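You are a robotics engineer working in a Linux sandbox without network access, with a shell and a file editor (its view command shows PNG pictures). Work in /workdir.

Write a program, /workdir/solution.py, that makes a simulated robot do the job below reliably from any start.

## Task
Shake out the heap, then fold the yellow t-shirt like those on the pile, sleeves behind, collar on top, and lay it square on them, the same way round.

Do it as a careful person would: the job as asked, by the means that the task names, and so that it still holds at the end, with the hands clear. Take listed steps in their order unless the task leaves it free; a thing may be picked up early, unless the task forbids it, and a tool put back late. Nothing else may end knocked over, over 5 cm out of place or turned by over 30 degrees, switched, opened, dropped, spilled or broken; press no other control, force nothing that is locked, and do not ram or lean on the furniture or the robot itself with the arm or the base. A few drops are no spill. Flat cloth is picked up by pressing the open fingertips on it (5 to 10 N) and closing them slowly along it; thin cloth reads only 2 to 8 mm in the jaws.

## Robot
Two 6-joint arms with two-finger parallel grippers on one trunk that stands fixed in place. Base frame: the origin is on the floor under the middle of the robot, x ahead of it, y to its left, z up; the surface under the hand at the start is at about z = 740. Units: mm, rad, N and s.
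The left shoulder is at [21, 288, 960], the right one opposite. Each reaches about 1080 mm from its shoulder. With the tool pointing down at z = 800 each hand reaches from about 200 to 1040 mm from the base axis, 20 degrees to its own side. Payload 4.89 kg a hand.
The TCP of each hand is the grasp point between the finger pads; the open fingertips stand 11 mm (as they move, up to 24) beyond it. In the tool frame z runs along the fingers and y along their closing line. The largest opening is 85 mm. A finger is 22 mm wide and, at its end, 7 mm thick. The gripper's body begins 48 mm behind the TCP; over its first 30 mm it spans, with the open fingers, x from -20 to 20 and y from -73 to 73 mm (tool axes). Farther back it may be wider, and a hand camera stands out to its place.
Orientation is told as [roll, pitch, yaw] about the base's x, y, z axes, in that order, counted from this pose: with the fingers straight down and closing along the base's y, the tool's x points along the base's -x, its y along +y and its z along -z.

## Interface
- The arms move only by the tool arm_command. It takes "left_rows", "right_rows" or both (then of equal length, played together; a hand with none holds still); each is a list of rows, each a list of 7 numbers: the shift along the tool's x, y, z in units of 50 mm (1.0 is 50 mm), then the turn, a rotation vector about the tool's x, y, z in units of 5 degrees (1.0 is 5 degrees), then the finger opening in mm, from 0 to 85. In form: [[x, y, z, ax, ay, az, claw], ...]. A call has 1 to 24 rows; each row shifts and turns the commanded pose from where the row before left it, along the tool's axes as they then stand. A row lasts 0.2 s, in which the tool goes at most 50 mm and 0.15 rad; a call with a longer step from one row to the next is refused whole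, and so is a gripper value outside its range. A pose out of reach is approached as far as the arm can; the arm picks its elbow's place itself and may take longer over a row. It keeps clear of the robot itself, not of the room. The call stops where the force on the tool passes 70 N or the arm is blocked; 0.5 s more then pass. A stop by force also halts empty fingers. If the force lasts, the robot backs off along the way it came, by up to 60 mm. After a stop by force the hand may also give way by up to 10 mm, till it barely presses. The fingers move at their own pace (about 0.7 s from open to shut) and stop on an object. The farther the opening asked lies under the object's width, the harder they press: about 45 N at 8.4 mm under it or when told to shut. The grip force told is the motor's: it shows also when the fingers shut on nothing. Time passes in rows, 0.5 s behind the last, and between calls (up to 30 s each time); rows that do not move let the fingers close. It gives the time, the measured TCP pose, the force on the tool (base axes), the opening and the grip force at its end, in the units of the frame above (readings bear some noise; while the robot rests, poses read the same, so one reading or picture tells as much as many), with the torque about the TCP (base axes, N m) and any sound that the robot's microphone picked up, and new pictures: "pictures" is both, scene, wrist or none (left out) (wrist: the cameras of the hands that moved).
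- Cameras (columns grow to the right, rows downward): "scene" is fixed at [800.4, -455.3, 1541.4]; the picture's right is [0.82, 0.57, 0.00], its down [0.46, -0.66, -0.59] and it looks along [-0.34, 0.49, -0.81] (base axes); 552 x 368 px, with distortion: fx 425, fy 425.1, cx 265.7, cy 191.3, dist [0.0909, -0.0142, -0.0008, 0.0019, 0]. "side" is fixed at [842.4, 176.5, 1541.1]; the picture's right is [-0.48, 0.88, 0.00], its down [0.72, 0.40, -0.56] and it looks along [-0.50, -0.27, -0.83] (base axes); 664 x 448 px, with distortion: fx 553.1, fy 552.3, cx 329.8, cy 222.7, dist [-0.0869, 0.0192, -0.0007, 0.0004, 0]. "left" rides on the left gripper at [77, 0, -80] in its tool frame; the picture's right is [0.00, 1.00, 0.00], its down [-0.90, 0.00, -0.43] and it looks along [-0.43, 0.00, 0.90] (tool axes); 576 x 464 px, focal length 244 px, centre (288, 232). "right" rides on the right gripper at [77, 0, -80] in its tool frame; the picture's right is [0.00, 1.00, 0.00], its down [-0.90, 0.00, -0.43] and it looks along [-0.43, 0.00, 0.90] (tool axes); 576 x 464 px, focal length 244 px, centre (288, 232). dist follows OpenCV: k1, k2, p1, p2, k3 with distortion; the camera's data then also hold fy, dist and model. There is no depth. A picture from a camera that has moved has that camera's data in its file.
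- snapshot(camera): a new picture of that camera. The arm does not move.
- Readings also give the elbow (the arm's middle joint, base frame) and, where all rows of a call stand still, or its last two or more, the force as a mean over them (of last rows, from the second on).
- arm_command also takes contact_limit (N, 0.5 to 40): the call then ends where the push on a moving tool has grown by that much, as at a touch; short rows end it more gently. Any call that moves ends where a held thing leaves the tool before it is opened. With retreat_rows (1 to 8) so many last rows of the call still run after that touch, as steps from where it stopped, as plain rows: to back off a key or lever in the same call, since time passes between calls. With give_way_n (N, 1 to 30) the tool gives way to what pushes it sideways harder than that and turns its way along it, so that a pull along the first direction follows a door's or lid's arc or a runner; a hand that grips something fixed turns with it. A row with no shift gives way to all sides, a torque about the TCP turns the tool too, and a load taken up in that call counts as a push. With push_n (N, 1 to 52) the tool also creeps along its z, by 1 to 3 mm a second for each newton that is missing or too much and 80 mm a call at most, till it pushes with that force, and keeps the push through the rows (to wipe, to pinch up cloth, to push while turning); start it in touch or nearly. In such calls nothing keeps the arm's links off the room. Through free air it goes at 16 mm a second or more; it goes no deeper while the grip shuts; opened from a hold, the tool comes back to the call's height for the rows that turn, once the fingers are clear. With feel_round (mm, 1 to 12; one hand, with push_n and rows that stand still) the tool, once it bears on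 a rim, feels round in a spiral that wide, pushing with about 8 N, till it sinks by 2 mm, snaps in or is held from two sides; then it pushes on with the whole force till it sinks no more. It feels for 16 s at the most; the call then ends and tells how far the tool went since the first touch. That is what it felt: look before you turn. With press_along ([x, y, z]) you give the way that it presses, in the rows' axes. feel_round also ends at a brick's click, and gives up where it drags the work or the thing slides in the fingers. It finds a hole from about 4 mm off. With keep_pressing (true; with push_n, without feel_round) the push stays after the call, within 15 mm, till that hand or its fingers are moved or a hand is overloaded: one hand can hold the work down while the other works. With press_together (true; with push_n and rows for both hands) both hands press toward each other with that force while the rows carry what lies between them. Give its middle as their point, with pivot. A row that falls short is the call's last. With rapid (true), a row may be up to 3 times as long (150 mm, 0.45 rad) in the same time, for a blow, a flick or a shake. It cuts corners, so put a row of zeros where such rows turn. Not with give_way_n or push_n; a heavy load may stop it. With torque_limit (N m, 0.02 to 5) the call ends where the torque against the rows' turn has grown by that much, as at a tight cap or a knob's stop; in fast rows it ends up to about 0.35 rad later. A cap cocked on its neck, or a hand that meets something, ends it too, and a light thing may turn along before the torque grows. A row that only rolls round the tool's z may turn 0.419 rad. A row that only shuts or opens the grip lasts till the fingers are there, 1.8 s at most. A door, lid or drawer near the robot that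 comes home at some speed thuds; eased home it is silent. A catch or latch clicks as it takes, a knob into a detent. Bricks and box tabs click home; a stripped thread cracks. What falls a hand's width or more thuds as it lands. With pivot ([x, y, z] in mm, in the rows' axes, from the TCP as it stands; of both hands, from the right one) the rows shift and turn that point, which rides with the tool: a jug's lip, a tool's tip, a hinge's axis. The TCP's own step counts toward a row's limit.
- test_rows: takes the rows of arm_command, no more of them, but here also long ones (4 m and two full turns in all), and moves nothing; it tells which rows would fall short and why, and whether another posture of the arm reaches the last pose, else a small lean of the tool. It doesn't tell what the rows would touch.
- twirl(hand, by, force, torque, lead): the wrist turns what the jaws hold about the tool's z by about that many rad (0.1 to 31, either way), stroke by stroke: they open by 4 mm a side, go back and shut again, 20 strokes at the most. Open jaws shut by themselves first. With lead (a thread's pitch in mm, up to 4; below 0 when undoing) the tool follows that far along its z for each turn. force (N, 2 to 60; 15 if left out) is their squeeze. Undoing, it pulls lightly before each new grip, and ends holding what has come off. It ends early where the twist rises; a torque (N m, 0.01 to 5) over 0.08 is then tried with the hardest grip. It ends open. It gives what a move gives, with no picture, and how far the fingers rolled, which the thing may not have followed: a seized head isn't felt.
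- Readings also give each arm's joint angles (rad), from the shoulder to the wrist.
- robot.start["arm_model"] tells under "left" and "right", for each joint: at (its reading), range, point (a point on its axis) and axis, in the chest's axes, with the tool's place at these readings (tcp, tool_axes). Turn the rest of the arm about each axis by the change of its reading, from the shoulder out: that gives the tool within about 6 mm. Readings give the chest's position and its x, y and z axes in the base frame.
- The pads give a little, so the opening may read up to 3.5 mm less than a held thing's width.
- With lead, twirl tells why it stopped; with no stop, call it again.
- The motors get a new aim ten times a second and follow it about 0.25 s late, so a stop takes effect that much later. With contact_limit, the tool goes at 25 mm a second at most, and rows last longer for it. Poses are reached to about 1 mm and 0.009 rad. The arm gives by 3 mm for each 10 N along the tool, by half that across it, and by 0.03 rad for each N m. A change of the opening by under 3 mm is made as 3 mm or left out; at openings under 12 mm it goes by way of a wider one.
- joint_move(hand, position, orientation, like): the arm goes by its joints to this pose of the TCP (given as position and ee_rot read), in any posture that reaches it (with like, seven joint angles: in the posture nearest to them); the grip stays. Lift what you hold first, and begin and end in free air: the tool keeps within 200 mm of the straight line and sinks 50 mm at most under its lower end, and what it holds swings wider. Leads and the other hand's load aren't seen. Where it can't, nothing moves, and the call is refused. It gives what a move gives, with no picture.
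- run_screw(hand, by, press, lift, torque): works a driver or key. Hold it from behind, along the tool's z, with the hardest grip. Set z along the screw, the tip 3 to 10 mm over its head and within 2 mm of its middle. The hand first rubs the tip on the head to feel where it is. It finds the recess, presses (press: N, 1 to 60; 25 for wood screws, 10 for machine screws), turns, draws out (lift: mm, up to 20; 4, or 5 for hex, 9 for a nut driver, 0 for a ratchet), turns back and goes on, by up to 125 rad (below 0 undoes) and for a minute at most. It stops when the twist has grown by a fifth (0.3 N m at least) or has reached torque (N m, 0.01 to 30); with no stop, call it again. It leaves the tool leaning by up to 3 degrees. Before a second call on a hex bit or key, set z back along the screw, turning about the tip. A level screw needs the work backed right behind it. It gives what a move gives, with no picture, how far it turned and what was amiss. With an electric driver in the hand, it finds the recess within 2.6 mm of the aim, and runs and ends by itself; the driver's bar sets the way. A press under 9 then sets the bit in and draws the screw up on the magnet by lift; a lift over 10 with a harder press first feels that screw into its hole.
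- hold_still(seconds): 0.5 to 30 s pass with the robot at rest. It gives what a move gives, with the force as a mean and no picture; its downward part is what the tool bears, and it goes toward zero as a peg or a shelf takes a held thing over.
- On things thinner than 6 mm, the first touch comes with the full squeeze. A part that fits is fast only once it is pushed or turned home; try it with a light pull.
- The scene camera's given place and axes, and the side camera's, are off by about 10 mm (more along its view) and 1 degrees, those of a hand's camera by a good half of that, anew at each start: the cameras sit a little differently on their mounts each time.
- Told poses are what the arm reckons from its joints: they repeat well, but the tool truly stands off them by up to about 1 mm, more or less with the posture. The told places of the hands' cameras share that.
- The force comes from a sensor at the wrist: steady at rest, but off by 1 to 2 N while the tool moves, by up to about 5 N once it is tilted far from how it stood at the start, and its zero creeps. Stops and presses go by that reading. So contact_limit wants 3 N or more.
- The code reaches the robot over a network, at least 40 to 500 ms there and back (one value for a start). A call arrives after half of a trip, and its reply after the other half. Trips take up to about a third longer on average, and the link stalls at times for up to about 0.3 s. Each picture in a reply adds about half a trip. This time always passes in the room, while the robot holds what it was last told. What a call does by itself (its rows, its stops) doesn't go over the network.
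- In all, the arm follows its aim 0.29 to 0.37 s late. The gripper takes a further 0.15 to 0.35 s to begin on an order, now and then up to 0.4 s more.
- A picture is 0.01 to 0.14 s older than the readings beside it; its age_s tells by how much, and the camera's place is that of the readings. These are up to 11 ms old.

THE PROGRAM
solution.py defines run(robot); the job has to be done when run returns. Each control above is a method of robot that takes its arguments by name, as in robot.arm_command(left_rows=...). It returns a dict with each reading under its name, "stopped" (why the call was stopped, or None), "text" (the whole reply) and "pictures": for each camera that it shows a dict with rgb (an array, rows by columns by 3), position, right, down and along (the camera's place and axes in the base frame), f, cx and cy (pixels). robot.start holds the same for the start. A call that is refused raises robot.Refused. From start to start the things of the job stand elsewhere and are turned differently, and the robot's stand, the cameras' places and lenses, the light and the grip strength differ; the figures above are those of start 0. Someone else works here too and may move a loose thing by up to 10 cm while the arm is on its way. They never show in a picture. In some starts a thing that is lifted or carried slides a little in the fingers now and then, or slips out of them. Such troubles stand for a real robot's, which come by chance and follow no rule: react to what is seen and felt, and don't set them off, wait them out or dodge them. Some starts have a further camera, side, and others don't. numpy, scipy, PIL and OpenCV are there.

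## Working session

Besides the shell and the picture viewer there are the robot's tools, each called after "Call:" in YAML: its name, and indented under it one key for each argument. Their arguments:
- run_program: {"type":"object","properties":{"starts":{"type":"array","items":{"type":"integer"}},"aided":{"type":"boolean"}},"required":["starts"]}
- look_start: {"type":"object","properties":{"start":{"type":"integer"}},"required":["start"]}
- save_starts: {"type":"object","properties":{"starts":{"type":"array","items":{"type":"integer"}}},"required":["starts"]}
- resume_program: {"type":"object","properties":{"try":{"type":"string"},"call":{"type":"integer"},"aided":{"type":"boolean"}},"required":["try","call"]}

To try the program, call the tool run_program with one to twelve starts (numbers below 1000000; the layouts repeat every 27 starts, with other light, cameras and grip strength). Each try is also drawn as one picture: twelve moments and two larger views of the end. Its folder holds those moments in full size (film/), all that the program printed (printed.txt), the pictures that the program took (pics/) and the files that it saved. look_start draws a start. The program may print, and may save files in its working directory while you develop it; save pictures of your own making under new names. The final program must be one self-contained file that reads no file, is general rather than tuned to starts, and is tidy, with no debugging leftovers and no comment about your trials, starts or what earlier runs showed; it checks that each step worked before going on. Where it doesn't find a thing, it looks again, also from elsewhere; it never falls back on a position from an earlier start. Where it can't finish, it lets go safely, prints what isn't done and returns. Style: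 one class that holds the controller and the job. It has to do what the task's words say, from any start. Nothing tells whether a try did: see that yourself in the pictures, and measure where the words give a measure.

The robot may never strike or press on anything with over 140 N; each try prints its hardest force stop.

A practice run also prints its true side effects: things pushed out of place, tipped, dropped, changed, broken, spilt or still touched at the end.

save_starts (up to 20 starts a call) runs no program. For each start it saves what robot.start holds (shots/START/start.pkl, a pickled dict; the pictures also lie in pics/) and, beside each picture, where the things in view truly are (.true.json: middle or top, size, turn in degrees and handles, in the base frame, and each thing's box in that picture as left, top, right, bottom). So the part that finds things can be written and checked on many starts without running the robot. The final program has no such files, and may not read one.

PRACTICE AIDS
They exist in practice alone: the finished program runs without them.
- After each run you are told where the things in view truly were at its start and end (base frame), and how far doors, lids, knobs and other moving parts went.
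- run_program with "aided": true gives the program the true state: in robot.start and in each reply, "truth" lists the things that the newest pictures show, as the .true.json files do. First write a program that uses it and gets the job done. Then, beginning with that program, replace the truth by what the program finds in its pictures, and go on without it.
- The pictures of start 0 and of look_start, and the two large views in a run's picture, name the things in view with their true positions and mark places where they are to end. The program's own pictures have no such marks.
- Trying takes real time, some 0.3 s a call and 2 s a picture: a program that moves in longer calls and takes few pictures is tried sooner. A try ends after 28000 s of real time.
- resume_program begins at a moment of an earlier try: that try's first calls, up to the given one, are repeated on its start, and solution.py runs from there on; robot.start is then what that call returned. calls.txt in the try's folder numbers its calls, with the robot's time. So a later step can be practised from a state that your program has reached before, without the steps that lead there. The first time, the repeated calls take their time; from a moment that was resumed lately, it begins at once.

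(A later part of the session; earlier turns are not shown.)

```bash
cd /workdir; sed -n 480,1082p src/main.py
```

```text
                               PACKET_JAW]])
        size, spin = self.pile['size'][0], wrap(goal[2] + np.pi * flip - frame[2])
        held = PACKET_INSET + PACKET_JAW / 2 - 12
        best = (np.inf, None)
        for run_up, extra in ((40, 0), (-20, 3)):
            stations = [(-size - run_up, goal_floor + size + 20, 0, 0, FREE),
                        (-size - run_up, goal_floor + size - 45, 0, 0, LANDING),
                        (-size / 2, goal_floor + size * 0.45, 0.2, 0, LANDING),
                        (-held - 40, goal_floor + 40, LAND_LEAN, 0, LANDING)]
            stations += self.put_down(-held, goal_floor + 12, 36)
            onward = self.placed(goal, [self.track((0, 0), (-1, 0), stations)])
            for turn in (spin, spin - np.sign(spin) * 2 * np.pi)[:1 + int(abs(spin) > 1.5)]:
                cost, plan = self.arrange(self.lifted(grip, onward, turn))
                if cost + extra < best[0]:
                    best = (cost + extra, plan)
        return best

    def folding_cost(self, frame, bound=np.inf):
        """How awkward it is to fold a shirt that lies flat in this frame and to stack it."""
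        cost = 0
        for tracks in self.nominal_folds():
            cost += self.arrange(self.placed(frame, tracks))[0] / 2
            if cost >= bound:
                return np.inf
        fold = np.r_[to_world(frame, (LENGTH - self.pile['size'][0], 0)), frame[2]]
        return cost + self.carry_packet(fold, 0, True, self.pile['frame'],
                                        self.pile['top'] - TABLE)[0] / 2

    def nominal_folds(self):
        folds = [self.side_fold(side, (15, side * HALF_WIDTH), CUFF * (1, side)) for side in (1, -1)]
        return np.array(folds + [self.hem_fold([(0, 62), (0, -62)], LENGTH)])

    @staticmethod
    def strain(frames, tracks, orders):
        """A rough measure, for each frame, of how far from easy reach these tracks lie."""
        points = to_world(frames[:, None, None], tracks[..., :2])
        return np.min([sum((((length(points[:, k] - BASE[hand][:2]) - 620) / 240) ** 4).mean(1)
                           for k, hand in enumerate(order)) for order in orders], 0)

    def plan_lay(self, grips, flips, by_hem):
        """Choose where to lay the shirt out, so that the steps after that are in reach too."""
        turns = 2 if by_hem else 8
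        cost, pinch = self.arrange([self.track(grip[:2], direction(grip[2]), self.pick_up())
                                    for grip in grips], turns)
        if pinch is None:
            return None
        hands, span = tuple(pinch), length(grips[0, :2] - grips[-1, :2])
        grips = grips.copy()
        grips[:, 2] = [track[0, 3] - np.pi / 2 for track in pinch.values()]
        offsets = np.array([0.5, -0.5] if len(grips) == 2 else [0]) * (span if by_hem else 420)
        drop = LENGTH + 25 if by_hem else 410
        if by_hem:
            outline, later = dotted(FLAT_OUTLINE, 90), self.nominal_folds()[:, :, [1, 5]]
        else:
            outline = dotted([[(0, 210), (330, 170), (330, -170), (0, -210), (0, 210)]], 90)
            later = np.array([[self.track((290, side * 140), (-1, 0), self.pick_up())
                               for side in (1, -1)]])
        frames = np.stack(np.meshgrid(np.arange(250, 1100, 30), np.arange(-700, 800, 30),
                                      np.arange(24) * np.pi / 12), -1).reshape(-1, 3)
        frames = frames[self.from_edges(frames[:, :2]) > 40]
        points = to_world(frames[:, None], outline)
        room = np.minimum(self.from_edges(points), self.from_pile(points) - 30).min(1)
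        frames, cramped = frames[room > 10], np.maximum(0, 1 - room[room > 10] / 60) * 4
        rank = cramped + sum(self.strain(frames, tracks, (HANDS, HANDS[::-1])) for tracks in later)
        lays = [self.lay_tracks(offsets * (-1 if flip else 1), drop) for flip in flips]
        ranks = np.array([rank + self.strain(frames, lay[:, [0, 4]], [hands]) for lay in lays])
        ranks += self.random.uniform(0, 1, ranks.shape)
        best, found = (np.inf, None), 0
        for flat in np.argsort(ranks, axis=None)[:400]:
            which, index = np.unravel_index(flat, ranks.shape)
            frame = frames[index]
            onward = self.placed(frame, lays[which])
            line = heading(onward[0, 0, :2] - onward[-1, 0, :2])
            spin = wrap(line - heading(grips[0, :2] - grips[-1, :2]))
            tracks = self.lifted(grips, onward, spin)
            cost, plan = self.arrange(tracks, 2, hands)
            cost = cost / 2 + cramped[index]
            if cost < best[0] and by_hem:
                cost += self.folding_cost(frame, best[0] - cost)
            elif cost < best[0]:
                cost += 2 * self.arrange(self.placed(frame, later[0]))[0]
            if cost < best[0]:
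                best = (cost, dict(plan=plan, tracks=tracks, frame=frame, cost=cost))
            found += best[1] is not None
            if found > (60 if by_hem else 25):
                break
        return best[1]

    # ------------------------------------------------------------------ seeing

    def picture(self, hand):
        """A picture from a hand's camera, white-balanced, with the fingers blanked out."""
        shot = self.robot.snapshot(camera=hand)
        self.state = shot if hand + '_position' in shot else self.state
        return self.view(hand, shot['pictures'][hand])

    @staticmethod
    def view(hand, picture):
        colour = picture['rgb'].astype(np.float32)
        clear = cv2.fillPoly(np.ones(colour.shape[:2], np.uint8), [FINGERS_IN_PICTURE], 0)
        top = colour.max(2)
        pale = colour[(clear > 0) & (colour.min(2) > 0.78 * top) & (top > 110) & (top < 250)]
        if len(pale) > 500:
            colour /= np.median(pale / pale.mean(1, keepdims=True), 0)
        colour[clear == 0] = np.nan
        return dict(hand=hand, colour=colour, clear=clear, focal=picture['f'],
                    grey=cv2.cvtColor(picture['rgb'], cv2.COLOR_RGB2GRAY),
                    middle=np.array([picture['cx'], picture['cy']]),
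                    position=np.array(picture['position'], float),
                    axes=np.c_[picture['right'], picture['down'], picture['along']])

    @staticmethod
    def mounted(view, mount):
        """The camera's place and axes once the error of its mount is taken out."""
        return (view['position'] + view['axes'] @ mount[:3] * 5,
                view['axes'] @ Rotation.from_rotvec(mount[3:] * 0.008).as_matrix())

    def pixels(self, view, points, height):
        position, axes = self.mounted(view, self.mounts[view['hand']])
        rays = (np.insert(points, 2, height, axis=-1) - position) @ axes
        depth = np.maximum(rays[..., 2:], 1)
        return (rays[..., :2] / depth * view['focal'] + view['middle']).clip(-9999, 9999)

    def from_above(self, views, grid, height):
        """What each view shows on a level grid; NaN where it cannot see."""
        return np.array([
            cv2.remap(view['colour'], self.pixels(view, grid, height).astype(np.float32), None,
                      cv2.INTER_LINEAR, borderValue=(np.nan,) * 3) for view in views])

    @staticmethod
    def hue_and_strength(colour):
        hsv = cv2.cvtColor(np.nan_to_num(colour).astype(np.float32) / 255, cv2.COLOR_RGB2HSV)
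        return hsv[..., 0], hsv[..., 1] * (hsv[..., 2] > 0.12)

    def calibrate(self, views):
        """Find how the hand cameras sit, from features that several views share."""
        sift, features = cv2.SIFT_create(500, contrastThreshold=0.015), []
        for view in views:
            spots, descriptors = sift.detectAndCompute(view['grey'], view['clear'])
            rays = (np.array([spot.pt for spot in spots]) + 0.25 - view['middle']) / view['focal']
            rays = np.c_[rays, np.ones(len(rays))]
            features.append((rays / length(rays)[:, None], descriptors))
        matches = np.array([
            (i, j, *features[i][0][a.queryIdx], *features[j][0][a.trainIdx])
            for i, j in itertools.combinations(range(len(views)), 2)
            for a, b in cv2.BFMatcher().knnMatch(features[i][1], features[j][1], 2)
            if a.distance < 0.72 * b.distance])
        first, second = matches[:, :2].astype(int).T

        def misses(mounts):
            mounts = dict(zip(HANDS, mounts.reshape(2, 6)))
            places, axes = map(np.array, zip(*[self.mounted(v, mounts[v['hand']]) for v in views]))
            a = np.einsum('nij,nj->ni', axes[first], matches[:, 2:5])
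            b = np.einsum('nij,nj->ni', axes[second], matches[:, 5:])
            base = places[second] - places[first]
            scale = np.hypot(length(np.cross(base, a)), length(np.cross(base, b)))
            return views[0]['focal'] * (base * np.cross(a, b)).sum(1) / scale

        mounts = np.zeros(12)
        for limit, scale in ((14, 2), (3, 0.7), (1.5, 0.5)):
            keep = abs(misses(mounts)) < limit
            mounts = least_squares(lambda m: np.r_[misses(m)[keep], 0.5 * m], mounts,
                                   loss='cauchy', f_scale=scale).x
        self.mounts = dict(zip(HANDS, mounts.reshape(2, 6)))

    def find_table(self, grid, layers, inside):
        """Fit a rectangle to the edges that all views see in the same place at table height."""
        light = np.log(layers.mean(3) + 10)
        fall = np.stack([np.nan_to_num(np.nanmedian(np.roll(light, 1, k) - np.roll(light, -1, k), 0))
                         for k in (2, 1)], -1)
        edge = length(fall) > 0.04
        points, weights = grid[edge] - inside, np.minimum(length(fall[edge]) / 0.12, 1)
        normals = fall[edge] / length(fall[edge])[:, None]

        def votes(angle, allowed=True):
            use = (normals @ direction(angle) > 0.94) & allowed
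            counts = np.histogram(points[use] @ direction(angle), np.arange(40, 1600, 5),
                                  weights=weights[use])[0]
            return np.convolve(counts, np.ones(3), 'same')

        quarters = np.arange(4) * np.pi / 2
        angles = quarters + max(np.radians(np.arange(0, 90, 0.5)),
                                key=lambda a: sum(votes(a + q).max() for q in quarters))
        outward, distance = direction(angles), np.full(4, 1600.0)
        for k in (0, 1, 2, 3) * 2:
            between = (points @ outward[[k - 1, k - 3]].T < distance[[k - 1, k - 3]]).all(1)
            count = votes(angles[k], between)
            distance[k] = 42.5 + 5 * count.argmax() if count.max() > 120 else 1600
        self.edges = np.c_[outward, distance + outward @ inside]
        shoulders = np.array([BASE[hand][:2] for hand in HANDS])
        self.walls = self.edges[self.edges[:, 2] > (outward @ shoulders.T).max(1) + 260]

    def survey(self, views):
        """Find the table and, roughly, the pile and the heap. Gives the pile's place or None."""
        self.calibrate(views)
        grid = grid_around((700, 0), 1100, 5.0)
        layers = self.from_above(views, grid, TABLE)
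        hue, strength = self.hue_and_strength(np.nanmedian(layers, 0))

        def densest(mask):
            share = cv2.blur(mask.astype(np.float32), (36, 36))
            return grid.reshape(-1, 2)[share.argmax()] if share.max() > 0.12 else None

        pile = densest((abs(hue - 210) < 30) & (strength > 0.2))
        if pile is not None:
            self.find_table(grid, layers, pile)
            self.shirt_place = densest((strength > 0.28) & (self.from_edges(grid) > 10)
                                       & (length(grid - pile) > 230))
        return pile

    def look_around(self):
        """Look over the room with both hands until the pile and the heap are found."""
        views = [self.view(hand, self.robot.start['pictures'][hand]) for hand in HANDS]
        middle = (self.pose['left'][1] + self.pose['right'][1]) / 2
        for shift in (0, -200, 200):
            across = dict(left=min(middle + shift + 220, 450), right=middle + shift - 220)
            across['right'] = min(across['right'], across['left'] - 400)
            for x, z, yaw, lean in ((520, 1156, 0, 0), (560, 1156, 0.87, 0.26),
                                    (560, 1156, -0.87, 0.26), (590, 1000, 0, -0.35)):
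                self.travel({hand: np.r_[x, across[hand], z, yaw, lean * direction(yaw), 85]
                             for hand in HANDS})
                self.robot.hold_still(seconds=0.5)
                views += [self.picture(hand) for hand in HANDS]
            pile = self.survey(views)
            if pile is not None and self.shirt_place is not None and self.find_pile(pile):
                return
        raise RuntimeError('the heap and the pile were not both found')

    def look_at(self, place):
        """Two views of this place from above, taken from opposite sides."""
        options = []
        for hand in HANDS:
            away = place - BASE[hand][:2]
            for far in (770, 660, 550):
                spot = BASE[hand][:2] + direction(heading(away)) * np.clip(length(away), 430, far)
                track = np.array([np.r_[spot - 60 * direction(yaw), TABLE + 370, yaw, 0, 0, 85, 0.3]
                                  for yaw in heading(away) + np.array([-1, 1]) * np.pi / 2])
                cost, plan = self.arrange([track], 1, (hand,))
                options.append((cost + length(spot - place) / 50 + length(away) / 1000, plan))
        plan = min(options, key=lambda option: option[0])[1]
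        if plan is None:
            raise RuntimeError('there is no room to look from')
        (hand, poses), = plan.items()
        views = []
        for pose in sorted(poses, key=lambda pose: abs(pose[3] - self.pose[hand][3])):
            self.travel({hand: pose})
            self.state = self.robot.hold_still(seconds=0.5)
            self.read_poses()
            views.append(self.picture(hand))
        return views

    def coloured(self, views, grid, heights, least):
        """Where all views see coloured cloth at all these heights, and the colours at the last."""
        mask = np.ones(grid.shape[:2], bool)
        for height in heights:
            layers = self.from_above(views, grid, height)
            for layer in layers:
                mask &= (self.hue_and_strength(layer)[1] > least) | np.isnan(layer[..., 0])
        colour = np.nanmean(layers, 0)
        return mask & ~np.isnan(colour[..., 0]), colour

    @staticmethod
    def blob(mask, telling):
        """The piece of the mask that has most of the telling cells, with its holes filled."""
        mask = ndimage.binary_opening(ndimage.binary_closing(mask, iterations=2), iterations=1)
        pieces = ndimage.label(mask)[0]
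        counts = np.bincount(pieces[telling & mask], minlength=2)
        return ndimage.binary_fill_holes(pieces == counts.argmax()) if counts.max() > 300 else None

    def find_pile(self, place):
        for _ in range(3):
            pile = self.measure_pile(self.look_at(place), place)
            if pile is None:
                return False
< truncated lines 275-297 >
...grid[mask][None, ::5], height)
            tints = layers / layers.sum(-1, keepdims=True)
            return np.nanmean(abs(tints[0] - tints[1]))

        top = min(np.arange(TABLE + 10, TABLE + 130, 2), key=mismatch)
        mask, colour, hue = footprint(top - 6)
        if mask is None:
            return None
        middle, sides, angle = cv2.minAreaRect(grid[mask].astype(np.float32))
        angle = np.radians(angle) + (np.pi / 2 if sides[1] > sides[0] else 0)
        plain = grid[mask & (abs(hue - 210) < 25)].mean(0) - middle
        angle += np.pi * (plain @ direction(angle) < 0)
        cells = turned(grid[mask], -angle)
        low, high = np.percentile(cells, 0.3, axis=0) - 4, np.percentile(cells, 99.7, axis=0) + 4
        frame = np.r_[turned((low[0], (low[1] + high[1]) / 2), angle), angle]
        return dict(frame=frame, size=high - low, top=top, views=views)

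    def measure_shirt(self, views, place):
        """The shirt's shape on the table, or None."""
        grid = grid_around(place, 440, CELL)
        mask, colour = self.coloured(views, grid, (TABLE + 3,), 0.24)
        hue, _ = self.hue_and_strength(colour)
        yellow = abs(hue - 54) < 12
        mask &= (self.from_edges(grid) > 6) | yellow
        mask = self.blob(mask & (self.from_pile(grid) > 18), yellow)
        if mask is None:
            return None
        depth = ndimage.distance_transform_edt(mask) - ndimage.distance_transform_edt(~mask)
        return dict(cells=grid[mask], printed=(abs(hue - 54) > 22)[mask], origin=grid[0, 0],
                    depth=ndimage.gaussian_filter(depth, 1) * CELL, colour=colour)

    def find_shirt(self):
        """Look where the shirt should be and, failing that, all round there."""
        places = [self.shirt_place] + [self.shirt_place + 330 * direction(angle)
                                       for angle in np.arange(6) * np.pi / 3]
        for place in places:
            for _ in range(3 * int(self.from_edges(place) > -50)):
                shape = self.measure_shirt(self.look_at(place), place)
                if shape is None:
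                    break
                self.shirt_place = (shape['cells'].min(0) + shape['cells'].max(0)) / 2
                if length(self.shirt_place - place) < 90:
                    return shape
                place = self.shirt_place
        raise RuntimeError('the shirt is not to be seen')

    @staticmethod
    def depth(shape, points):
        """How far these points lie inside the shape."""
        cells = (points - shape['origin']) / CELL
        return ndimage.map_coordinates(shape['depth'], cells.T[::-1], order=1, mode='nearest')

    def fit(self, shape, edges, frame):
        """Move the frame until these edges lie on the outline: (frame, each point's miss)."""
        points, unit = dotted(edges, 10), np.array([1, 1, 1 / 150])
        result = least_squares(
            lambda x: self.depth(shape, to_world(frame + x * unit, points)), np.full(3, 0.5),
            loss='soft_l1', f_scale=3, diff_step=None, max_nfev=40)
        return frame + result.x * unit, abs(result.fun)

    @staticmethod
    def corners(shape):
        hull = cv2.convexHull(shape['cells'].astype(np.float32))
        return cv2.approxPolyDP(hull, 9, True)[:, 0].astype(float)

    @staticmethod
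    def print_share(shape, frame, along, half_width):
        a, u = to_frame(frame, shape['cells']).T
        inside = (a > along[0]) & (a < along[1]) & (abs(u) < half_width)
        return shape['printed'][inside].mean() if inside.any() else 1.0

    def find_hem(self, shape):
        """The frame of a plain, straight edge as wide as the shirt with square corners, or None."""
        best = (6.5, None)
        for a, b in itertools.permutations(self.corners(shape), 2):
            frame = np.r_[(a + b) / 2, heading(b - a) + np.pi / 2]
            if abs(length(b - a) - 2 * HALF_WIDTH) > 50:
                continue
            if to_frame(frame, shape['cells'])[:, 0].min() < -30:
                continue
            frame, misses = self.fit(shape, HEM_EDGES, frame)
            if misses.mean() < best[0] and self.print_share(shape, frame, (5, 50), 140) < 0.05:
                best = (misses.mean(), frame)
        return best[1]

    @staticmethod
    def farthest(cells, way, among):
        """The middle of the cells, among these, that lie farthest that way."""
        cells = cells[among]
        if not len(cells):
            raise RuntimeError('the shirt is not shaped as expected')
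        reach = cells @ (np.array(way) / length(np.array(way)))
        return cells[reach > reach.max() - 3].mean(0)

    def cuffs(self, shape, frame):
        cells = to_frame(frame, shape['cells'])
        return np.array([self.farthest(cells, (0.3, side), cells[:, 0] > 0.55 * cells[:, 0].max())
                         for side in (1, -1)])

    # ------------------------------------------------------------------ the job

    def shake_and_lay(self, lay, stretch):
        """Lift the shirt, draw it taut, shake it and lay it out."""
        plan, hands = lay['plan'], tuple(lay['plan'])
        if not self.pinch(plan):
            return False
        self.glide({hand: plan[hand][2:5 if stretch else 7] for hand in hands})
        if stretch and all(self.holds(hand) for hand in hands):
            plan = self.draw_taut(lay)
        if stretch:
            self.glide({hand: plan[hand][5:7] for hand in hands})
        self.glide({hand: plan[hand][[7, 7, 6, 6] * SHAKES] for hand in hands}, 140, 0.42,
                   rapid=True)
        self.state = self.robot.hold_still(seconds=SETTLE)
        self.shirt_place = to_world(lay['frame'], (190, 0))
        return self.set_down({hand: plan[hand][8:] for hand in hands}, 40)

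    def draw_taut(self, lay):
        """Move the hands apart until the cloth pulls, and give the plan for that width."""
        hands, tracks = tuple(lay['plan']), np.array(list(lay['plan'].values()))
        middles = tracks[..., :2].mean(0)

        def spread(width):
            wide = tracks.copy()
            away = tracks[..., :2] - middles
            wide[:, 4:, :2] = (middles + away / length(away)[..., None] * width / 2)[:, 4:]
            wide = np.dstack([wide, lay['tracks'][..., 7]])
            wide[..., 4:6] = lay['tracks'][..., 4:6]
            return self.arrange(wide, 1, hands)[1]

        start = length(tracks[0, 4, :2] - tracks[1, 4, :2])
        for width in (480, 450, 420, 390, 360):
            plan = spread(width) if width > start else None
            if plan:
                self.glide({hand: plan[hand][4:5] for hand in hands}, 6, 0.02, contact_limit=3)
                break
        width = length(self.pose['left'][:2] - self.pose['right'][:2])
        for slack in (8, 30, 60):
            plan = spread(width - slack)
            if plan:
                return plan
        raise RuntimeError('there is no room to lay the shirt out')

    def hang_by_hem(self, shape, frame):
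        cells = to_frame(frame, shape['cells'])
        grips = []
        for side in (1, -1):
            across = self.farthest(cells, (0, side), cells[:, 0] < 20)[1] - side * 14
            edge = self.farthest(cells, (-1, 0), abs(cells[:, 1] - across) < 10)[0]
            grips.append(np.r_[to_world(frame, (edge + HEM_INSET, across)), frame[2], 0, JAW])
        face_up = self.print_share(shape, frame, (110, 160), 70) > 0.4
        lay = self.plan_lay(np.array(grips), [face_up], True)
        return lay is not None and self.shake_and_lay(lay, False) is not None

    def hang_by_corners(self, shape, pairs):
        """Shake the shirt out by the first of these pairs of corners that both hands reach."""
        middle = shape['cells'].mean(0)
        for points in list(pairs[:6]) + [[point] for point in self.corners(shape)]:
            inward = heading(middle - np.array(points))
            grips = np.c_[points + CORNER_INSET * direction(inward), inward,
                          np.tile((0, JAW), (len(points), 1))]
            lay = self.plan_lay(grips, [False, True][:len(points)], False)
            if lay:
                return self.shake_and_lay(lay, len(points) == 2)
        raise RuntimeError('the shirt is out of reach')

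    def corner_pairs(self, shape, fresh):
        """Pairs of corners: the farthest apart for a fresh heap, later on neighbouring ones."""
        pairs = [np.array(pair) for pair in itertools.combinations(self.corners(shape), 2)]
        spans = np.array([length(a - b) for a, b in pairs])
        middle = shape['cells'].mean(0)
        merit = np.array([length(pair - middle).sum() for pair in pairs]) + spans
        if not fresh:
            merit += self.random.uniform(0, 120, len(pairs)) - 3 * np.maximum(0, spans - 360)
        return [pairs[k] for k in np.argsort(-merit) if spans[k] > 130]

    def spread_sleeves(self, frame, cuffs):
        tracks = []
        for side, cuff in zip((1, -1), cuffs):
            goal = max(CUFF[1] + 4 - side * cuff[1], 0) - 8
            stations = self.pick_up() + [(0, 25, 0, 0, LANDING), (goal, 25, 0.2, 0, LANDING)]
            track = self.track(cuff - (0, side * 6), (0, side), stations + self.put_down(goal))
            track[3:, 0] = CUFF[0]
            tracks.append(track)
        plan = self.arrange(self.placed(frame, tracks))[1]
        if plan and self.pinch(plan):
            self.glide({hand: track[2:3] for hand, track in plan.items()})
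            self.glide({hand: track[3:4] for hand, track in plan.items()}, 6, 0.03,
                       contact_limit=3)
            for hand, track in plan.items():
                track[4:, :2] += self.pose[hand][:2] - track[3, :2]
            self.set_down({hand: track[4:] for hand, track in plan.items()})

    def body_lies_flat(self, shape, frame):
        frame, misses = self.fit(shape, BODY_EDGES, frame)
        cells = to_frame(frame, shape['cells'])
        top = self.farthest(cells, (1, 0), abs(cells[:, 1]) < 90)
        return (misses.mean() < 5 and top[0] > LENGTH - 22 and shape['printed'].mean() < 0.02)

    def sleeves_lie_flat(self, shape, frame):
        shoulders = self.depth(shape, to_world(frame, [SHOULDER, SHOULDER * (1, -1)]))
        return abs(self.cuffs(shape, frame)[:, 1]).min() > CUFF[1] - 22 and shoulders.min() > -14

    def shake_out(self):
        """Shake the shirt out until it lies flat on its front: (shape, frame)."""
        shaken = hem_rounds = sleeve_rounds = 0
        for _ in range(12):
            shape = self.find_shirt()
            frame = self.find_hem(shape)
            if frame is not None and shaken and self.body_lies_flat(shape, frame):
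                frame = self.fit(shape, BODY_EDGES, frame)[0]
                cuffs = self.cuffs(shape, frame)
                if self.folding_cost(frame) < np.inf and abs(cuffs[:, 1]).min() > HALF_WIDTH + 18:
                    if sleeve_rounds or self.sleeves_lie_flat(shape, frame):
                        return shape, frame
                    sleeve_rounds += 1
                    self.spread_sleeves(frame, cuffs)
                    continue
            sleeve_rounds = 0
            if frame is not None and hem_rounds < 3 and self.hang_by_hem(shape, frame):
                hem_rounds += 1
            else:
                pairs = self.corner_pairs(shape, not shaken)
                if frame is not None:
                    pairs.insert(0, to_world(frame, self.cuffs(shape, frame)))
                self.hang_by_corners(shape, pairs)
                hem_rounds = 0
            shaken += 1
        raise RuntimeError('the shirt would not lie flat')

    def fold(self, frame, tracks):
        plan = self.arrange(self.placed(frame, tracks))[1]
        if plan is None:
            raise RuntimeError('a fold is out of reach')
        if not self.pinch(plan):
            return False
        self.set_down({hand: track[2:] for hand, track in plan.items()})
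        return True

    def fold_sides(self, shape, frame):
        half = self.pile['size'][1] / 2
        reach = {1: HALF_WIDTH + 2, -1: HALF_WIDTH + 2}
        for side, index in ((1, 0), (-1, 1)):
            for _ in range(3):
                cells = to_frame(frame, shape['cells'])
                edge = self.farthest(cells, (0, side), abs(cells[:, 0] - 18) < 10)[1]
                cuff = self.cuffs(shape, frame)[index] - (4, side * 10)
                done = self.fold(frame, self.side_fold(side, (18, edge), cuff))
                if done:
                    reach[side] = half
                shape = self.find_shirt()
                edges = [[(200, reach[1]), (0, reach[1]), (0, -reach[-1]), (200, -reach[-1])]]
                if done and side == 1:
                    edges = [[(0, 60), (0, -reach[-1]), (200, -reach[-1])]]
                frame = self.fit(shape, edges, frame)[0]
                if done:
                    break
            else:
                raise RuntimeError('the side could not be pinched')
        return shape, frame

    def fold_hem(self, shape, frame):
        for _ in range(3):
            cells = to_frame(frame, shape['cells'])
            grips = [(self.farthest(cells, (-1, 0), abs(cells[:, 1] - across) < 10)[0] - 2, across)
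                     for across in (62, -62)]
            done = self.fold(frame, self.hem_fold(grips, cells[:, 0].max()))
            self.shirt_place = to_world(frame, (320 if done else 220, 0))
            shape = self.find_shirt()
            if done:
                half = self.pile['size'][1] / 2
                cells = to_frame(frame, shape['cells'])
                fold = np.r_[to_world(frame, (np.percentile(cells[:, 0], 1), 0)), frame[2]]
                return shape, self.fit(shape, [[(170, half), (0, half), (0, -half), (170, -half)]],
                                       fold)[0]
        raise RuntimeError('the hem could not be pinched')

    def pile_middle(self):
        return to_world(self.pile['frame'], (self.pile['size'][0] / 2, 0))

    def stack(self, frame):
        if not self.find_pile(self.pile_middle()):
            raise RuntimeError('the pile is not to be seen')
        plan = self.carry_packet(frame, 0, True, self.pile['frame'], self.pile['top'] - TABLE)[1]
        if plan is None:
            raise RuntimeError('the pile is out of reach')
        if not self.pinch(plan):
            raise RuntimeError('the folded shirt could not be pinched')
        self.set_down({hand: track[2:] for hand, track in plan.items()}, 30)
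        self.look_at(self.pile_middle())

    def run(self):
        try:
            self.look_around()
            shape, frame = self.fold_sides(*self.shake_out())
            shape, frame = self.fold_hem(shape, frame)
            self.stack(frame)
            self.travel({})
        except (RuntimeError, self.robot.Refused) as trouble:
            print('Not done:', trouble)
            self.let_go()


def run(robot):
    with warnings.catch_warnings():
        warnings.simplefilter('ignore', RuntimeWarning)
        ShirtFolder(robot).run()
```

```bash
cd /workdir; cat dev/wrap.py dev/v10.py; ls runs/010_start350 runs/010_start350/film; cat runs/010_start350/log.txt | cut -c1-220 | head -120
```

```text
# ---- development wrapper
import os, re, time, pickle, traceback
np.set_printoptions(precision=1, suppress=True, linewidth=200)
class Logged:
    def __init__(s, robot):
        s.r = robot; s.start = robot.start; s.Refused = robot.Refused; s.f = open('log.txt', 'w'); s.n = 0; s.t0 = time.time(); s.last = None
    def say(s, *a): print(*a, file=s.f, flush=True)
    def __getattr__(s, name):
        def call(**k):
            t = time.time(); r = getattr(s.r, name)(**k); s.n += 1
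            hs = [h for h in HANDS if h + '_rows' in k]
            if hs:
                s.say(f"#{s.n} t={r['time_s']:.0f} real={time.time()-t:.0f} n={len(k[hs[0]+'_rows'])}", *[f"{h[0]} {np.array(r[h+'_position']).round().astype(int).tolist()} g={r[h+'_finger_gap']} F={length(np.array(r[h+'_wrist_force'])):.0f}" for h in hs], *[x for x in k if 'rows' not in x], (r['stopped'] or '')[:110], *[l[:200] for l in r['text'].split('\n') if 'out of reach' in l])
            for t in r.get('truth', []) or []:
                if 'yellow' in t['name']: s.last = t
            return r
        return call
    def truth(s):
        t = s.last
        if t: s.say('   T', np.array(t['own_corners'] + [t['neck']]).astype(int).tolist(), 'box', np.array(t['corners'])[:, :2].astype(int).tolist(), t['top_z'], t['lies_open'])
def startno(): return int(re.search(r'start(\d+)', os.getcwd()).group(1))
def traced(name):
    def f(s, *a, **k):
        s.robot.say(f'> {name} (after call {s.robot.n})'); r = getattr(ShirtFolder, name)(s, *a, **k)
        if name == 'plan_lay': s.robot.say('<', a[1:], r and (r['frame'] * (1, 1, 57.3), round(r['cost'], 1)))
        elif name in ('find_hem', 'body_lies_flat', 'sleeves_lie_flat', 'pinch', 'set_down'): s.robot.say('<', name, r)
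        return r
    return f
class Dev(ShirtFolder):
    k = 0
    def keep(s, im, tag):
        s.k += 1; im = np.nan_to_num(im).clip(0, 255).astype('u1')[::-1, :, ::-1].copy(); cv2.putText(im, f'{startno()} c{s.robot.n} {tag}', (4, 16), 0, 0.55, (0, 0, 255), 2); cv2.imwrite(f'v{s.k:02d}.jpg', im)
    def look_at(s, place):
        views = super().look_at(place); s.robot.truth()
        z = TABLE + 4 if s.pile is None or s.from_pile(place) > 0 else s.pile['top'] + 10
        g = grid_around(place, 300, 1.25); L = s.from_above(views, g, z)
        w = np.array([1 / (length(g - s.mounted(v, s.mounts[v['hand']])[0][:2]) + 30) ** 6 for v in views])[..., None] * ~np.isnan(L)
        s.keep(np.nansum(L * w, 0) / w.sum(0), '')
        pickle.dump(dict(place=place, views=[dict(v, colour=v['colour'].astype('f2'), grey=None, clear=None) for v in views], mounts=s.mounts, edges=s.edges, walls=s.walls, pile=s.pile and {k: x for k, x in s.pile.items() if k != 'views'}, truth=s.robot.last), open(f'v{s.k:02d}.pkl', 'wb'))
        return views
    def find_pile(s, place):
        r = super().find_pile(place); s.robot.say('pile', r and (s.pile_middle(), np.degrees(s.pile['frame'][2]).round(1), s.pile['size'], s.pile['top']), 'edges', s.edges[:, 2]); return r
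    def fit(s, shape, edges, frame):
        f, m = super().fit(shape, edges, frame); s.robot.say('   fit', len(edges[0]), f * (1, 1, 57.3), m.mean().round(1), m.max().round(1)); return f, m
for _n in ('plan_lay', 'find_hem', 'body_lies_flat', 'sleeves_lie_flat', 'pinch', 'set_down', 'shake_and_lay', 'spread_sleeves', 'fold', 'fold_sides', 'fold_hem', 'stack', 'let_go'):
    if hasattr(ShirtFolder, _n): setattr(Dev, _n, traced(_n))
def variant(cls): return cls
def run(robot):
    warnings.simplefilter('ignore'); r = Logged(robot)
    try: variant(Dev)(r).run()
    except Exception: r.say(traceback.format_exc()); print(traceback.format_exc()[-600:])
    r.say('END real', round(time.time() - r.t0))
STARTS = [324, 330, 332, 346, 348, 350, 337, 325, 327, 328, 335, 336]
def variant(cls):
    global HEM_INSET, SWEEP, PACKET_JAW, PACKET_INSET, LAND_LEAN
    i = STARTS.index(startno())
    HEM_INSET = [0, -5][i % 2]; SWEEP = [(45, 6, 0), (40, 8, 0.4), (45, 4, 0)][i % 3]
    PACKET_JAW, PACKET_INSET = [(50, 12), (60, 22), (70, 38), (44, 24)][i % 4]
    one_side = {8: 'A', 9: 'B', 10: 'C', 11: 'D'}.get(i); one_hem = i in (1, 3, 6, 7)
    class V(cls):
        def nominal_folds(s):
            return ShirtFolder.nominal_folds(s)
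        def hem_fold(s, grips, L):
            if one_hem and getattr(s, 'now', 0): grips = [(np.mean([g[0] for g in grips]), 0)]
            return ShirtFolder.hem_fold(s, grips, L)
        def fold_hem(s, *a):
            s.now = 1; return super().fold_hem(*a)
        def fold_sides(s, shape, frame):
            s.count = 0; return super().fold_sides(shape, frame)
        def fold(s, frame, tracks):
            s.count += 1
            if one_side and s.count == 2:
                hem, cuff = [t[1, :2] for t in tracks]; side = np.sign(hem[1])
                pts = dict(A=[(215, hem[1] + 3 * side)], B=[(262, side * 180)], C=[(110, hem[1]), cuff], D=[hem, cuff])[one_side]
                for j, p in enumerate(pts):
                    t = s.side_fold(side, p, p)[int(abs(p[1]) > 170)]
                    if one_side == 'D' and j == 0: t[2:, 0] += 15
                    r = super().fold(frame, [t])
                    if j + 1 < len(pts): s.find_shirt()
                return r
            return super().fold(frame, tracks)
    return V
runs/010_start350:
calls.txt
film
film.png
log.txt
pics
printed.txt
solution.py
v01.jpg
v01.pkl
v02.jpg
v02.pkl
v03.jpg
v03.pkl
v04.jpg
v04.pkl
v05.jpg
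v05.pkl
v06.jpg
v06.pkl
v07.jpg
v07.pkl
v08.jpg
v08.pkl
v09.jpg
v09.pkl
v10.jpg
v10.pkl
v11.jpg
v11.pkl

runs/010_start350/film:
00_0s.png
01_18s.png
02_37s.png
03_60s.png
04_80s.png
05_100s.png
06_122s.png
07_148s.png
08_176s.png
09_207s.png
10_243s.png
11_274s.png
#1 t=2 real=1 n=3 l [520, 209, 1180] g=85.3 F=0 r [519, -231, 1180] g=85.3 F=0 rapid 
#5 t=5 real=2 n=6 l [556, 204, 1179] g=85.3 F=1 r [555, -236, 1179] g=85.3 F=1 rapid 
#9 t=10 real=3 n=12 l [556, 214, 1180] g=85.3 F=1 r [556, -227, 1180] g=85.3 F=1 rapid 
#13 t=13 real=2 n=6 l [599, 209, 1022] g=85.3 F=1 r [598, -231, 1023] g=85.3 F=1 rapid 
#17 t=18 real=4 n=6 l [430, 559, 1084] g=85.3 F=0 r [601, -652, 1134] g=85.3 F=1 rapid 
#20 t=23 real=4 n=12 l [430, 560, 1084] g=85.3 F=1 r [638, -538, 1134] g=85.3 F=1 rapid 
   T [[887, -36, 742], [817, -18, 741], [805, 98, 741], [830, -103, 741], [740, 45, 748]] box [[745, 79], [836, -129], [880, -101], [810, 113]] 857.0 0.2
pile (array([ 583.4, -581. ]), np.float64(13.8), array([223.1, 185. ]), np.float64(776.0)) edges [1187.5  137.5 -382.5 2195. ]
#23 t=27 real=3 n=10 l [430, 560, 1084] g=85.3 F=1 r [713, -7, 1135] g=85.3 F=0 rapid 
#26 t=32 real=4 n=12 l [430, 560, 1084] g=85.3 F=1 r [769, -114, 1134] g=85.3 F=1 rapid 
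   T [[887, -36, 742], [817, -18, 741], [805, 98, 741], [830, -103, 741], [740, 45, 748]] box [[745, 79], [836, -129], [880, -101], [810, 113]] 857.0 0.2
> find_hem (after call 28)
< find_hem None
> plan_lay (after call 28)
< ([False, True], False) (array([ 820., -130.,  195.]), np.float64(0.1))
> shake_and_lay (after call 28)
> pinch (after call 28)
#29 t=37 real=4 n=12 l [805, 93, 905] g=35.9 F=1 r [832, -110, 904] g=35.9 F=1 rapid 
#30 t=39 real=13 n=5 l [805, 93, 770] g=35.9 F=1 r [831, -109, 769] g=35.9 F=2 
#31 t=45 real=116 n=4 l [806, 93, 766] g=4.4 F=8 r [831, -109, 770] g=4.4 F=7 push_n 
< pinch True
#32 t=49 real=49 n=14 l [591, -24, 1172] g=4.4 F=1 r [633, -226, 1173] g=3.9 F=0 
#33 t=54 real=57 n=23 l [571, 82, 1172] g=4.7 F=2 r [654, -332, 1173] g=3.9 F=3 contact_limit stopped in row 20 (right hand): the force on the tool changed by as much as was asked; the commanded pose now 
#34 t=57 real=26 n=8 l [351, -42, 1173] g=4.4 F=1 r [458, -441, 1175] g=3.9 F=2 
#35 t=60 real=44 n=12 l [352, -42, 1173] g=4.4 F=2 r [458, -441, 1175] g=3.9 F=2 rapid 
> set_down (after call 36)
#37 t=66 real=49 n=15 l [762, 69, 774] g=4.4 F=2 r [864, -335, 775] g=3.9 F=2 
#38 t=68 real=18 n=1 l [762, 69, 774] g=22.4 F=1 r [864, -335, 775] g=22.1 F=0 
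#39 t=69 real=15 n=4 l [796, 79, 770] g=22.4 F=1 r [903, -324, 770] g=22.1 F=1 
#40 t=71 real=12 n=4 l [796, 79, 905] g=22.4 F=0 r [903, -324, 905] g=22.1 F=0 
< set_down True
#41 t=74 real=5 n=12 l [428, 559, 1085] g=84.8 F=1 r [613, -124, 1134] g=85.3 F=1 rapid 
#44 t=78 real=4 n=12 l [431, 560, 1083] g=84.8 F=0 r [659, -234, 1134] g=85.3 F=0 rapid 
   T [[649, -372, 744], [540, -98, 745], [745, 58, 752], [881, -358, 754], [714, -168, 746]] box [[540, -98], [649, -381], [928, -325], [760, 67]] 771.0 0.65
#47 t=81 real=2 n=3 l [430, 560, 1084] g=84.8 F=0 r [760, -211, 1134] g=85.3 F=1 rapid 
#50 t=86 real=3 n=12 l [430, 560, 1084] g=84.8 F=1 r [718, -100, 1134] g=85.3 F=1 rapid 
   T [[649, -372, 744], [540, -98, 745], [745, 58, 752], [881, -358, 754], [714, -168, 746]] box [[540, -98], [649, -381], [928, -325], [760, 67]] 771.0 0.65
> find_hem (after call 52)
   fit 4 [653.9 -44.6 -57.4] 11.9 26.9
   fit 4 [653.9 -44.6 -57.4] 11.9 26.9
   fit 4 [ 591.9 -243.7   21.3] 3.0 9.3
< find_hem [ 591.9 -243.7    0.4]
> body_lies_flat (after call 52)
   fit 4 [ 591.7 -244.2   20.9] 4.1 29.7
< body_lies_flat False
> plan_lay (after call 52)
< ([np.False_], True) (array([ 460., -160.,    0.]), np.float64(4.2))
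> shake_and_lay (after call 52)
> pinch (after call 52)
#53 t=94 real=6 n=12 l [542, -113, 904] g=36.4 F=1 r [641, -374, 905] g=36.4 F=1 rapid 
#54 t=97 real=10 n=5 l [541, -114, 769] g=36.4 F=1 r [640, -374, 770] g=36.4 F=1 
#55 t=100 real=21 n=4 l [542, -114, 766] g=2.1 F=8 r [641, -375, 768] g=1.6 F=7 push_n 
< pinch True
#56 t=104 real=40 n=21 l [926, -12, 1214] g=1.6 F=3 r [929, -298, 1217] g=1.6 F=1 
#57 t=108 real=30 n=12 l [926, -12, 1214] g=1.6 F=4 r [929, -299, 1216] g=1.6 F=1 rapid 
> set_down (after call 58)
#59 t=114 real=39 n=17 l [465, -20, 772] g=1.6 F=1 r [470, -299, 774] g=1.6 F=1 
#60 t=116 real=13 n=1 l [464, -20, 772] g=21.6 F=2 r [470, -299, 773] g=21.6 F=0 
#61 t=118 real=12 n=4 l [429, -20, 767] g=21.6 F=1 r [429, -299, 767] g=21.6 F=1 
#62 t=119 real=2 n=4 l [429, -20, 902] g=21.6 F=0 r [430, -298, 903] g=21.6 F=0 
< set_down True
#63 t=122 real=4 n=12 l [431, 560, 1083] g=85.3 F=1 r [676, -214, 1132] g=85.3 F=0 rapid 
#66 t=127 real=3 n=12 l [430, 561, 1084] g=85.3 F=2 r [625, -105, 1134] g=85.3 F=0 rapid 
   T [[473, -307, 742], [470, -3, 746], [781, 13, 751], [785, -304, 741], [896, -146, 742]] box [[470, -3], [470, -306], [844, -325], [839, 32]] 766.0 0.92
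> find_hem (after call 68)
   fit 4 [604.6  11.8 -78.7] 18.9 90.6
   fit 4 [ 471.4 -155.3    1.1] 2.3 7.9
   fit 4 [ 616.  -321.2   81.6] 17.3 92.2
< find_hem [ 471.4 -155.3    0. ]
> body_lies_flat (after call 68)
   fit 4 [ 471.5 -155.6    0.7] 2.0 7.0
< body_lies_flat True
   fit 4 [ 471.5 -155.6    0.7] 2.0 7.0
> sleeves_lie_flat (after call 68)
< sleeves_lie_flat False
> spread_sleeves (after call 68)
> pinch (after call 68)
#69 t=132 real=4 n=12 l [817, 34, 902] g=36.4 F=1 r [811, -334, 904] g=36.4 F=1 rapid 
#70 t=133 real=7 n=5 l [817, 35, 768] g=36.4 F=1 r [812, -333, 769] g=36.4 F=1 
#71 t=136 real=28 n=4 l [817, 34, 767] g=3.1 F=8 r [812, -332, 768] g=2.3 F=6 push_n 
< pinch True
#72 t=137 real=11 n=1 l [818, 36, 787] g=3.1 F=2 r [811, -332, 787] g=2.3 F=1 
#73 t=138 real=15 n=8 l [806, 45, 787] g=3.1 F=4 r [804, -345, 787] g=2.3 F=3 contact_limit stopped in row 5 (left hand): the force on the tool changed by as much as was asked; the commanded pose now li
> set_down (after call 73)
#74 t=140 real=15 n=3 l [806, 53, 774] g=3.1 F=4 r [804, -352, 773] g=2.3 F=4 
#75 t=141 real=16 n=1 l [807, 54, 774] g=22.1 F=1 r [804, -354, 773] g=22.4 F=1 
#76 t=143 real=14 n=4 l [807, 90, 769] g=22.1 F=1 r [804, -389, 769] g=22.4 F=0 
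#77 t=144 real=7 n=4 l [805, 89, 904] g=22.1 F=1 r [804, -389, 904] g=22.4 F=1 
< set_down True
#78 t=148 real=3 n=12 l [429, 558, 1087] g=85.3 F=1 r [661, -92, 1133] g=85.3 F=1 rapid 
#81 t=152 real=3 n=12 l [430, 561, 1084] g=85.3 F=1 r [709, -203, 1133] g=85.3 F=0 rapid 
   T [[471, -307, 744], [481, -2, 746], [771, 25, 752], [780, -329, 741], [880, -170, 742]] box [[470, -306], [822, -354], [827, 23], [481, -2]] 774.0 0.89
> find_hem (after call 83)
   fit 4 [609.5   8.8 -76.9] 19.5 81.7
   fit 4 [ 477.1 -154.4   -0.7] 3.2 9.5
   fit 4 [ 615.9 -325.7   80.2] 17.9 79.7
< find_hem [ 477.1 -154.4   -0. ]
> body_lies_flat (after call 83)
   fit 4 [ 477.1 -155.5   -1.1] 3.0 8.7
< body_lies_flat True
   fit 4 [ 477.1 -155.5   -1.1] 3.0 8.7
> fold_sides (after call 83)
> fold (after call 83)
> pinch (after call 83)
#84 t=157 real=3 n=12 l [497, 1, 905] g=35.9 F=1 r [775, 43, 904] g=35.9 F=1 rapid 
#85 t=159 real=6 n=5 l [497, 0, 769] g=35.9 F=1 r [774, 43, 769] g=35.9 F=1 
#86 t=161 real=18 n=4 l [497, -1, 767] g=2.9 F=8 r [775, 43, 768] g=3.1 F=7 push_n 
< pinch True
> set_down (after call 86)
#87 t=164 real=23 n=10 l [496, -116, 776] g=2.3 F=1 r [769, -170, 781] g=3.1 F=2 
#88 t=165 real=10 n=1 l [496, -116, 776] g=22.4 F=1 r [769, -170, 781] g=22.4 F=2 
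#89 t=167 real=11 n=4 l [495, -152, 770] g=22.4 F=1 r [769, -206, 777] g=22.4 F=1 
#90 t=168 real=11 n=4 l [495, -152, 906] g=22.4 F=1 r [769, -206, 912] g=22.4 F=1 
< set_down True
#91 t=172 real=4 n=12 l [432, 560, 1085] g=84.8 F=1 r [658, -103, 1133] g=85.3 F=0 rapid 
#94 t=176 real=3 n=12 l [430, 560, 1084] g=84.8 F=1 r [704, -213, 1133] g=85.3 F=1 rapid 
   T [[465, -295, 744], [480, -111, 752], [775, -168, 750], [776, -327, 741], [882, -160, 742]] box [[465, -295], [817, -347], [881, -68], [473, -58]] 772.0 0.72
   fit 3 [ 472.4 -143.    -2.9] 1.6 6.4
> fold (after call 96)
> pinch (after call 96)
```

```bash
cd /workdir; cat dev/mont.py; python3 dev/mont.py 4 480 runs/010_start350/v*.jpg; tail -50 runs/010_start350/log.txt | cut -c1-200
```

```text
import sys, cv2, numpy as np, os
def mont(files, out, cols=3, w=560):
    ims=[]
    for f in files:
        im=cv2.imread(f) if isinstance(f,str) else f
        h=int(w*0.8); s=min(w/im.shape[1],h/im.shape[0])
        im=cv2.resize(im,None,fx=s,fy=s,interpolation=cv2.INTER_AREA if s<1 else cv2.INTER_CUBIC)
        c=np.zeros((h,w,3),'u1'); c[:im.shape[0],:im.shape[1]]=im[:h,:w]
        if isinstance(f,str): cv2.putText(c,os.path.basename(f)[:-4],(4,16),0,0.55,(0,0,255),2)
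        ims.append(c)
    cols=min(cols,len(ims))
    while len(ims)%cols: ims.append(ims[0]*0)
    cv2.imwrite(out,np.vstack([np.hstack(ims[i:i+cols]) for i in range(0,len(ims),cols)]),[cv2.IMWRITE_JPEG_QUALITY,90])
if __name__=='__main__':
    mont(sys.argv[3:],'/workdir/tmp/v.jpg',int(sys.argv[1]),int(sys.argv[2]))
< pinch True
> set_down (after call 99)
#100 t=188 real=26 n=9 l [488, -186, 776] g=2.1 F=1 r [793, -166, 781] g=2.9 F=1 
#101 t=190 real=12 n=1 l [488, -186, 776] g=22.1 F=1 r [793, -166, 781] g=21.6 F=1 
#102 t=191 real=15 n=4 l [490, -151, 771] g=22.1 F=1 r [795, -130, 777] g=21.6 F=1 
#103 t=193 real=14 n=4 l [490, -151, 907] g=22.1 F=1 r [795, -129, 912] g=21.6 F=1 
< set_down True
#104 t=196 real=8 n=12 l [432, 560, 1083] g=84.8 F=1 r [660, -152, 1132] g=85.3 F=1 rapid 
#107 t=201 real=3 n=12 l [429, 560, 1085] g=84.8 F=1 r [698, -266, 1133] g=85.3 F=0 rapid 
   T [[475, -203, 753], [475, -126, 752], [773, -129, 748], [778, -152, 759], [881, -124, 742]] box [[462, -76], [479, -244], [886, -197], [868, -32]] 777.0 0.53
   fit 4 [ 468.7 -159.2    4.1] 3.3 11.2
> fold_hem (after call 109)
> fold (after call 109)
> pinch (after call 109)
#110 t=205 real=4 n=12 l [462, -93, 903] g=35.9 F=1 r [471, -225, 904] g=36.9 F=2 rapid 
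#111 t=207 real=5 n=5 l [462, -93, 769] g=35.9 F=1 r [472, -224, 770] g=36.9 F=4 
#112 t=209 real=22 n=4 l [463, -93, 767] g=2.1 F=6 r [472, -224, 769] g=1.6 F=6 push_n 
< pinch True
> set_down (after call 112)
#113 t=214 real=38 n=18 l [848, -58, 788] g=2.1 F=1 r [859, -194, 791] g=1.6 F=1 
#114 t=215 real=12 n=1 l [847, -58, 788] g=22.1 F=1 r [859, -194, 791] g=21.6 F=1 
#115 t=217 real=10 n=4 l [884, -61, 783] g=22.1 F=2 r [900, -196, 784] g=21.6 F=1 
#116 t=218 real=5 n=4 l [884, -61, 918] g=22.1 F=2 r [896, -195, 920] g=21.6 F=1 
< set_down True
#117 t=222 real=4 n=12 l [430, 560, 1082] g=85.3 F=1 r [799, -197, 1133] g=84.8 F=1 rapid 
#120 t=226 real=3 n=12 l [431, 560, 1084] g=85.3 F=0 r [757, -84, 1134] g=84.8 F=1 rapid 
   T [[851, -175, 762], [850, -67, 756], [768, -134, 747], [773, -157, 758], [876, -128, 742]] box [[664, -47], [680, -240], [881, -202], [862, -37]] 801.0 0.28
   fit 4 [ 740.3 -135.9    4.6] 7.7 40.4
> stack (after call 122)
#123 t=230 real=2 n=6 l [430, 561, 1084] g=85.3 F=2 r [600, -523, 1133] g=84.8 F=1 rapid 
#126 t=235 real=3 n=12 l [430, 560, 1084] g=85.3 F=1 r [566, -638, 1134] g=84.8 F=0 rapid 
   T [[851, -175, 762], [850, -67, 756], [768, -134, 747], [773, -157, 758], [876, -128, 742]] box [[664, -47], [680, -240], [881, -202], [862, -37]] 801.0 0.28
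pile (array([ 583.5, -581.8]), np.float64(13.7), array([223.2, 185.1]), np.float64(776.0)) edges [1187.5  137.5 -382.5 2195. ]
> pinch (after call 128)
#129 t=240 real=5 n=12 l [430, 559, 1084] g=85.3 F=1 r [761, -136, 905] g=60.1 F=2 rapid 
#130 t=243 real=12 n=4 r [761, -136, 784] g=60.1 F=1 
#131 t=249 real=80 n=4 r [761, -135, 775] g=7.5 F=8 push_n 
< pinch True
> set_down (after call 131)
#132 t=255 real=68 n=24 r [738, -479, 1040] g=6.0 F=1 
#133 t=259 real=56 n=18 r [506, -602, 819] g=5.7 F=2 
#134 t=261 real=16 n=1 r [506, -602, 818] g=35.6 F=1 
#135 t=263 real=18 n=4 r [471, -611, 814] g=35.9 F=1 
#136 t=264 real=16 n=4 r [472, -611, 950] g=35.6 F=1 
< set_down True
#137 t=266 real=5 n=3 l [430, 560, 1084] g=85.3 F=1 r [603, -526, 1132] g=85.3 F=1 rapid 
#140 t=271 real=4 n=12 l [430, 560, 1084] g=85.3 F=1 r [566, -640, 1134] g=85.3 F=1 rapid 
   T [[544, -556, 787], [641, -630, 783], [531, -595, 797], [526, -569, 799], [663, -526, 783]] box [[478, -625], [633, -656], [701, -541], [486, -514]] 863.0 0.22
#143 t=274 real=3 n=6 l [430, 560, 1084] g=85.3 F=1 r [429, -560, 1084] g=85.3 F=1 rapid 
END real 1453
```

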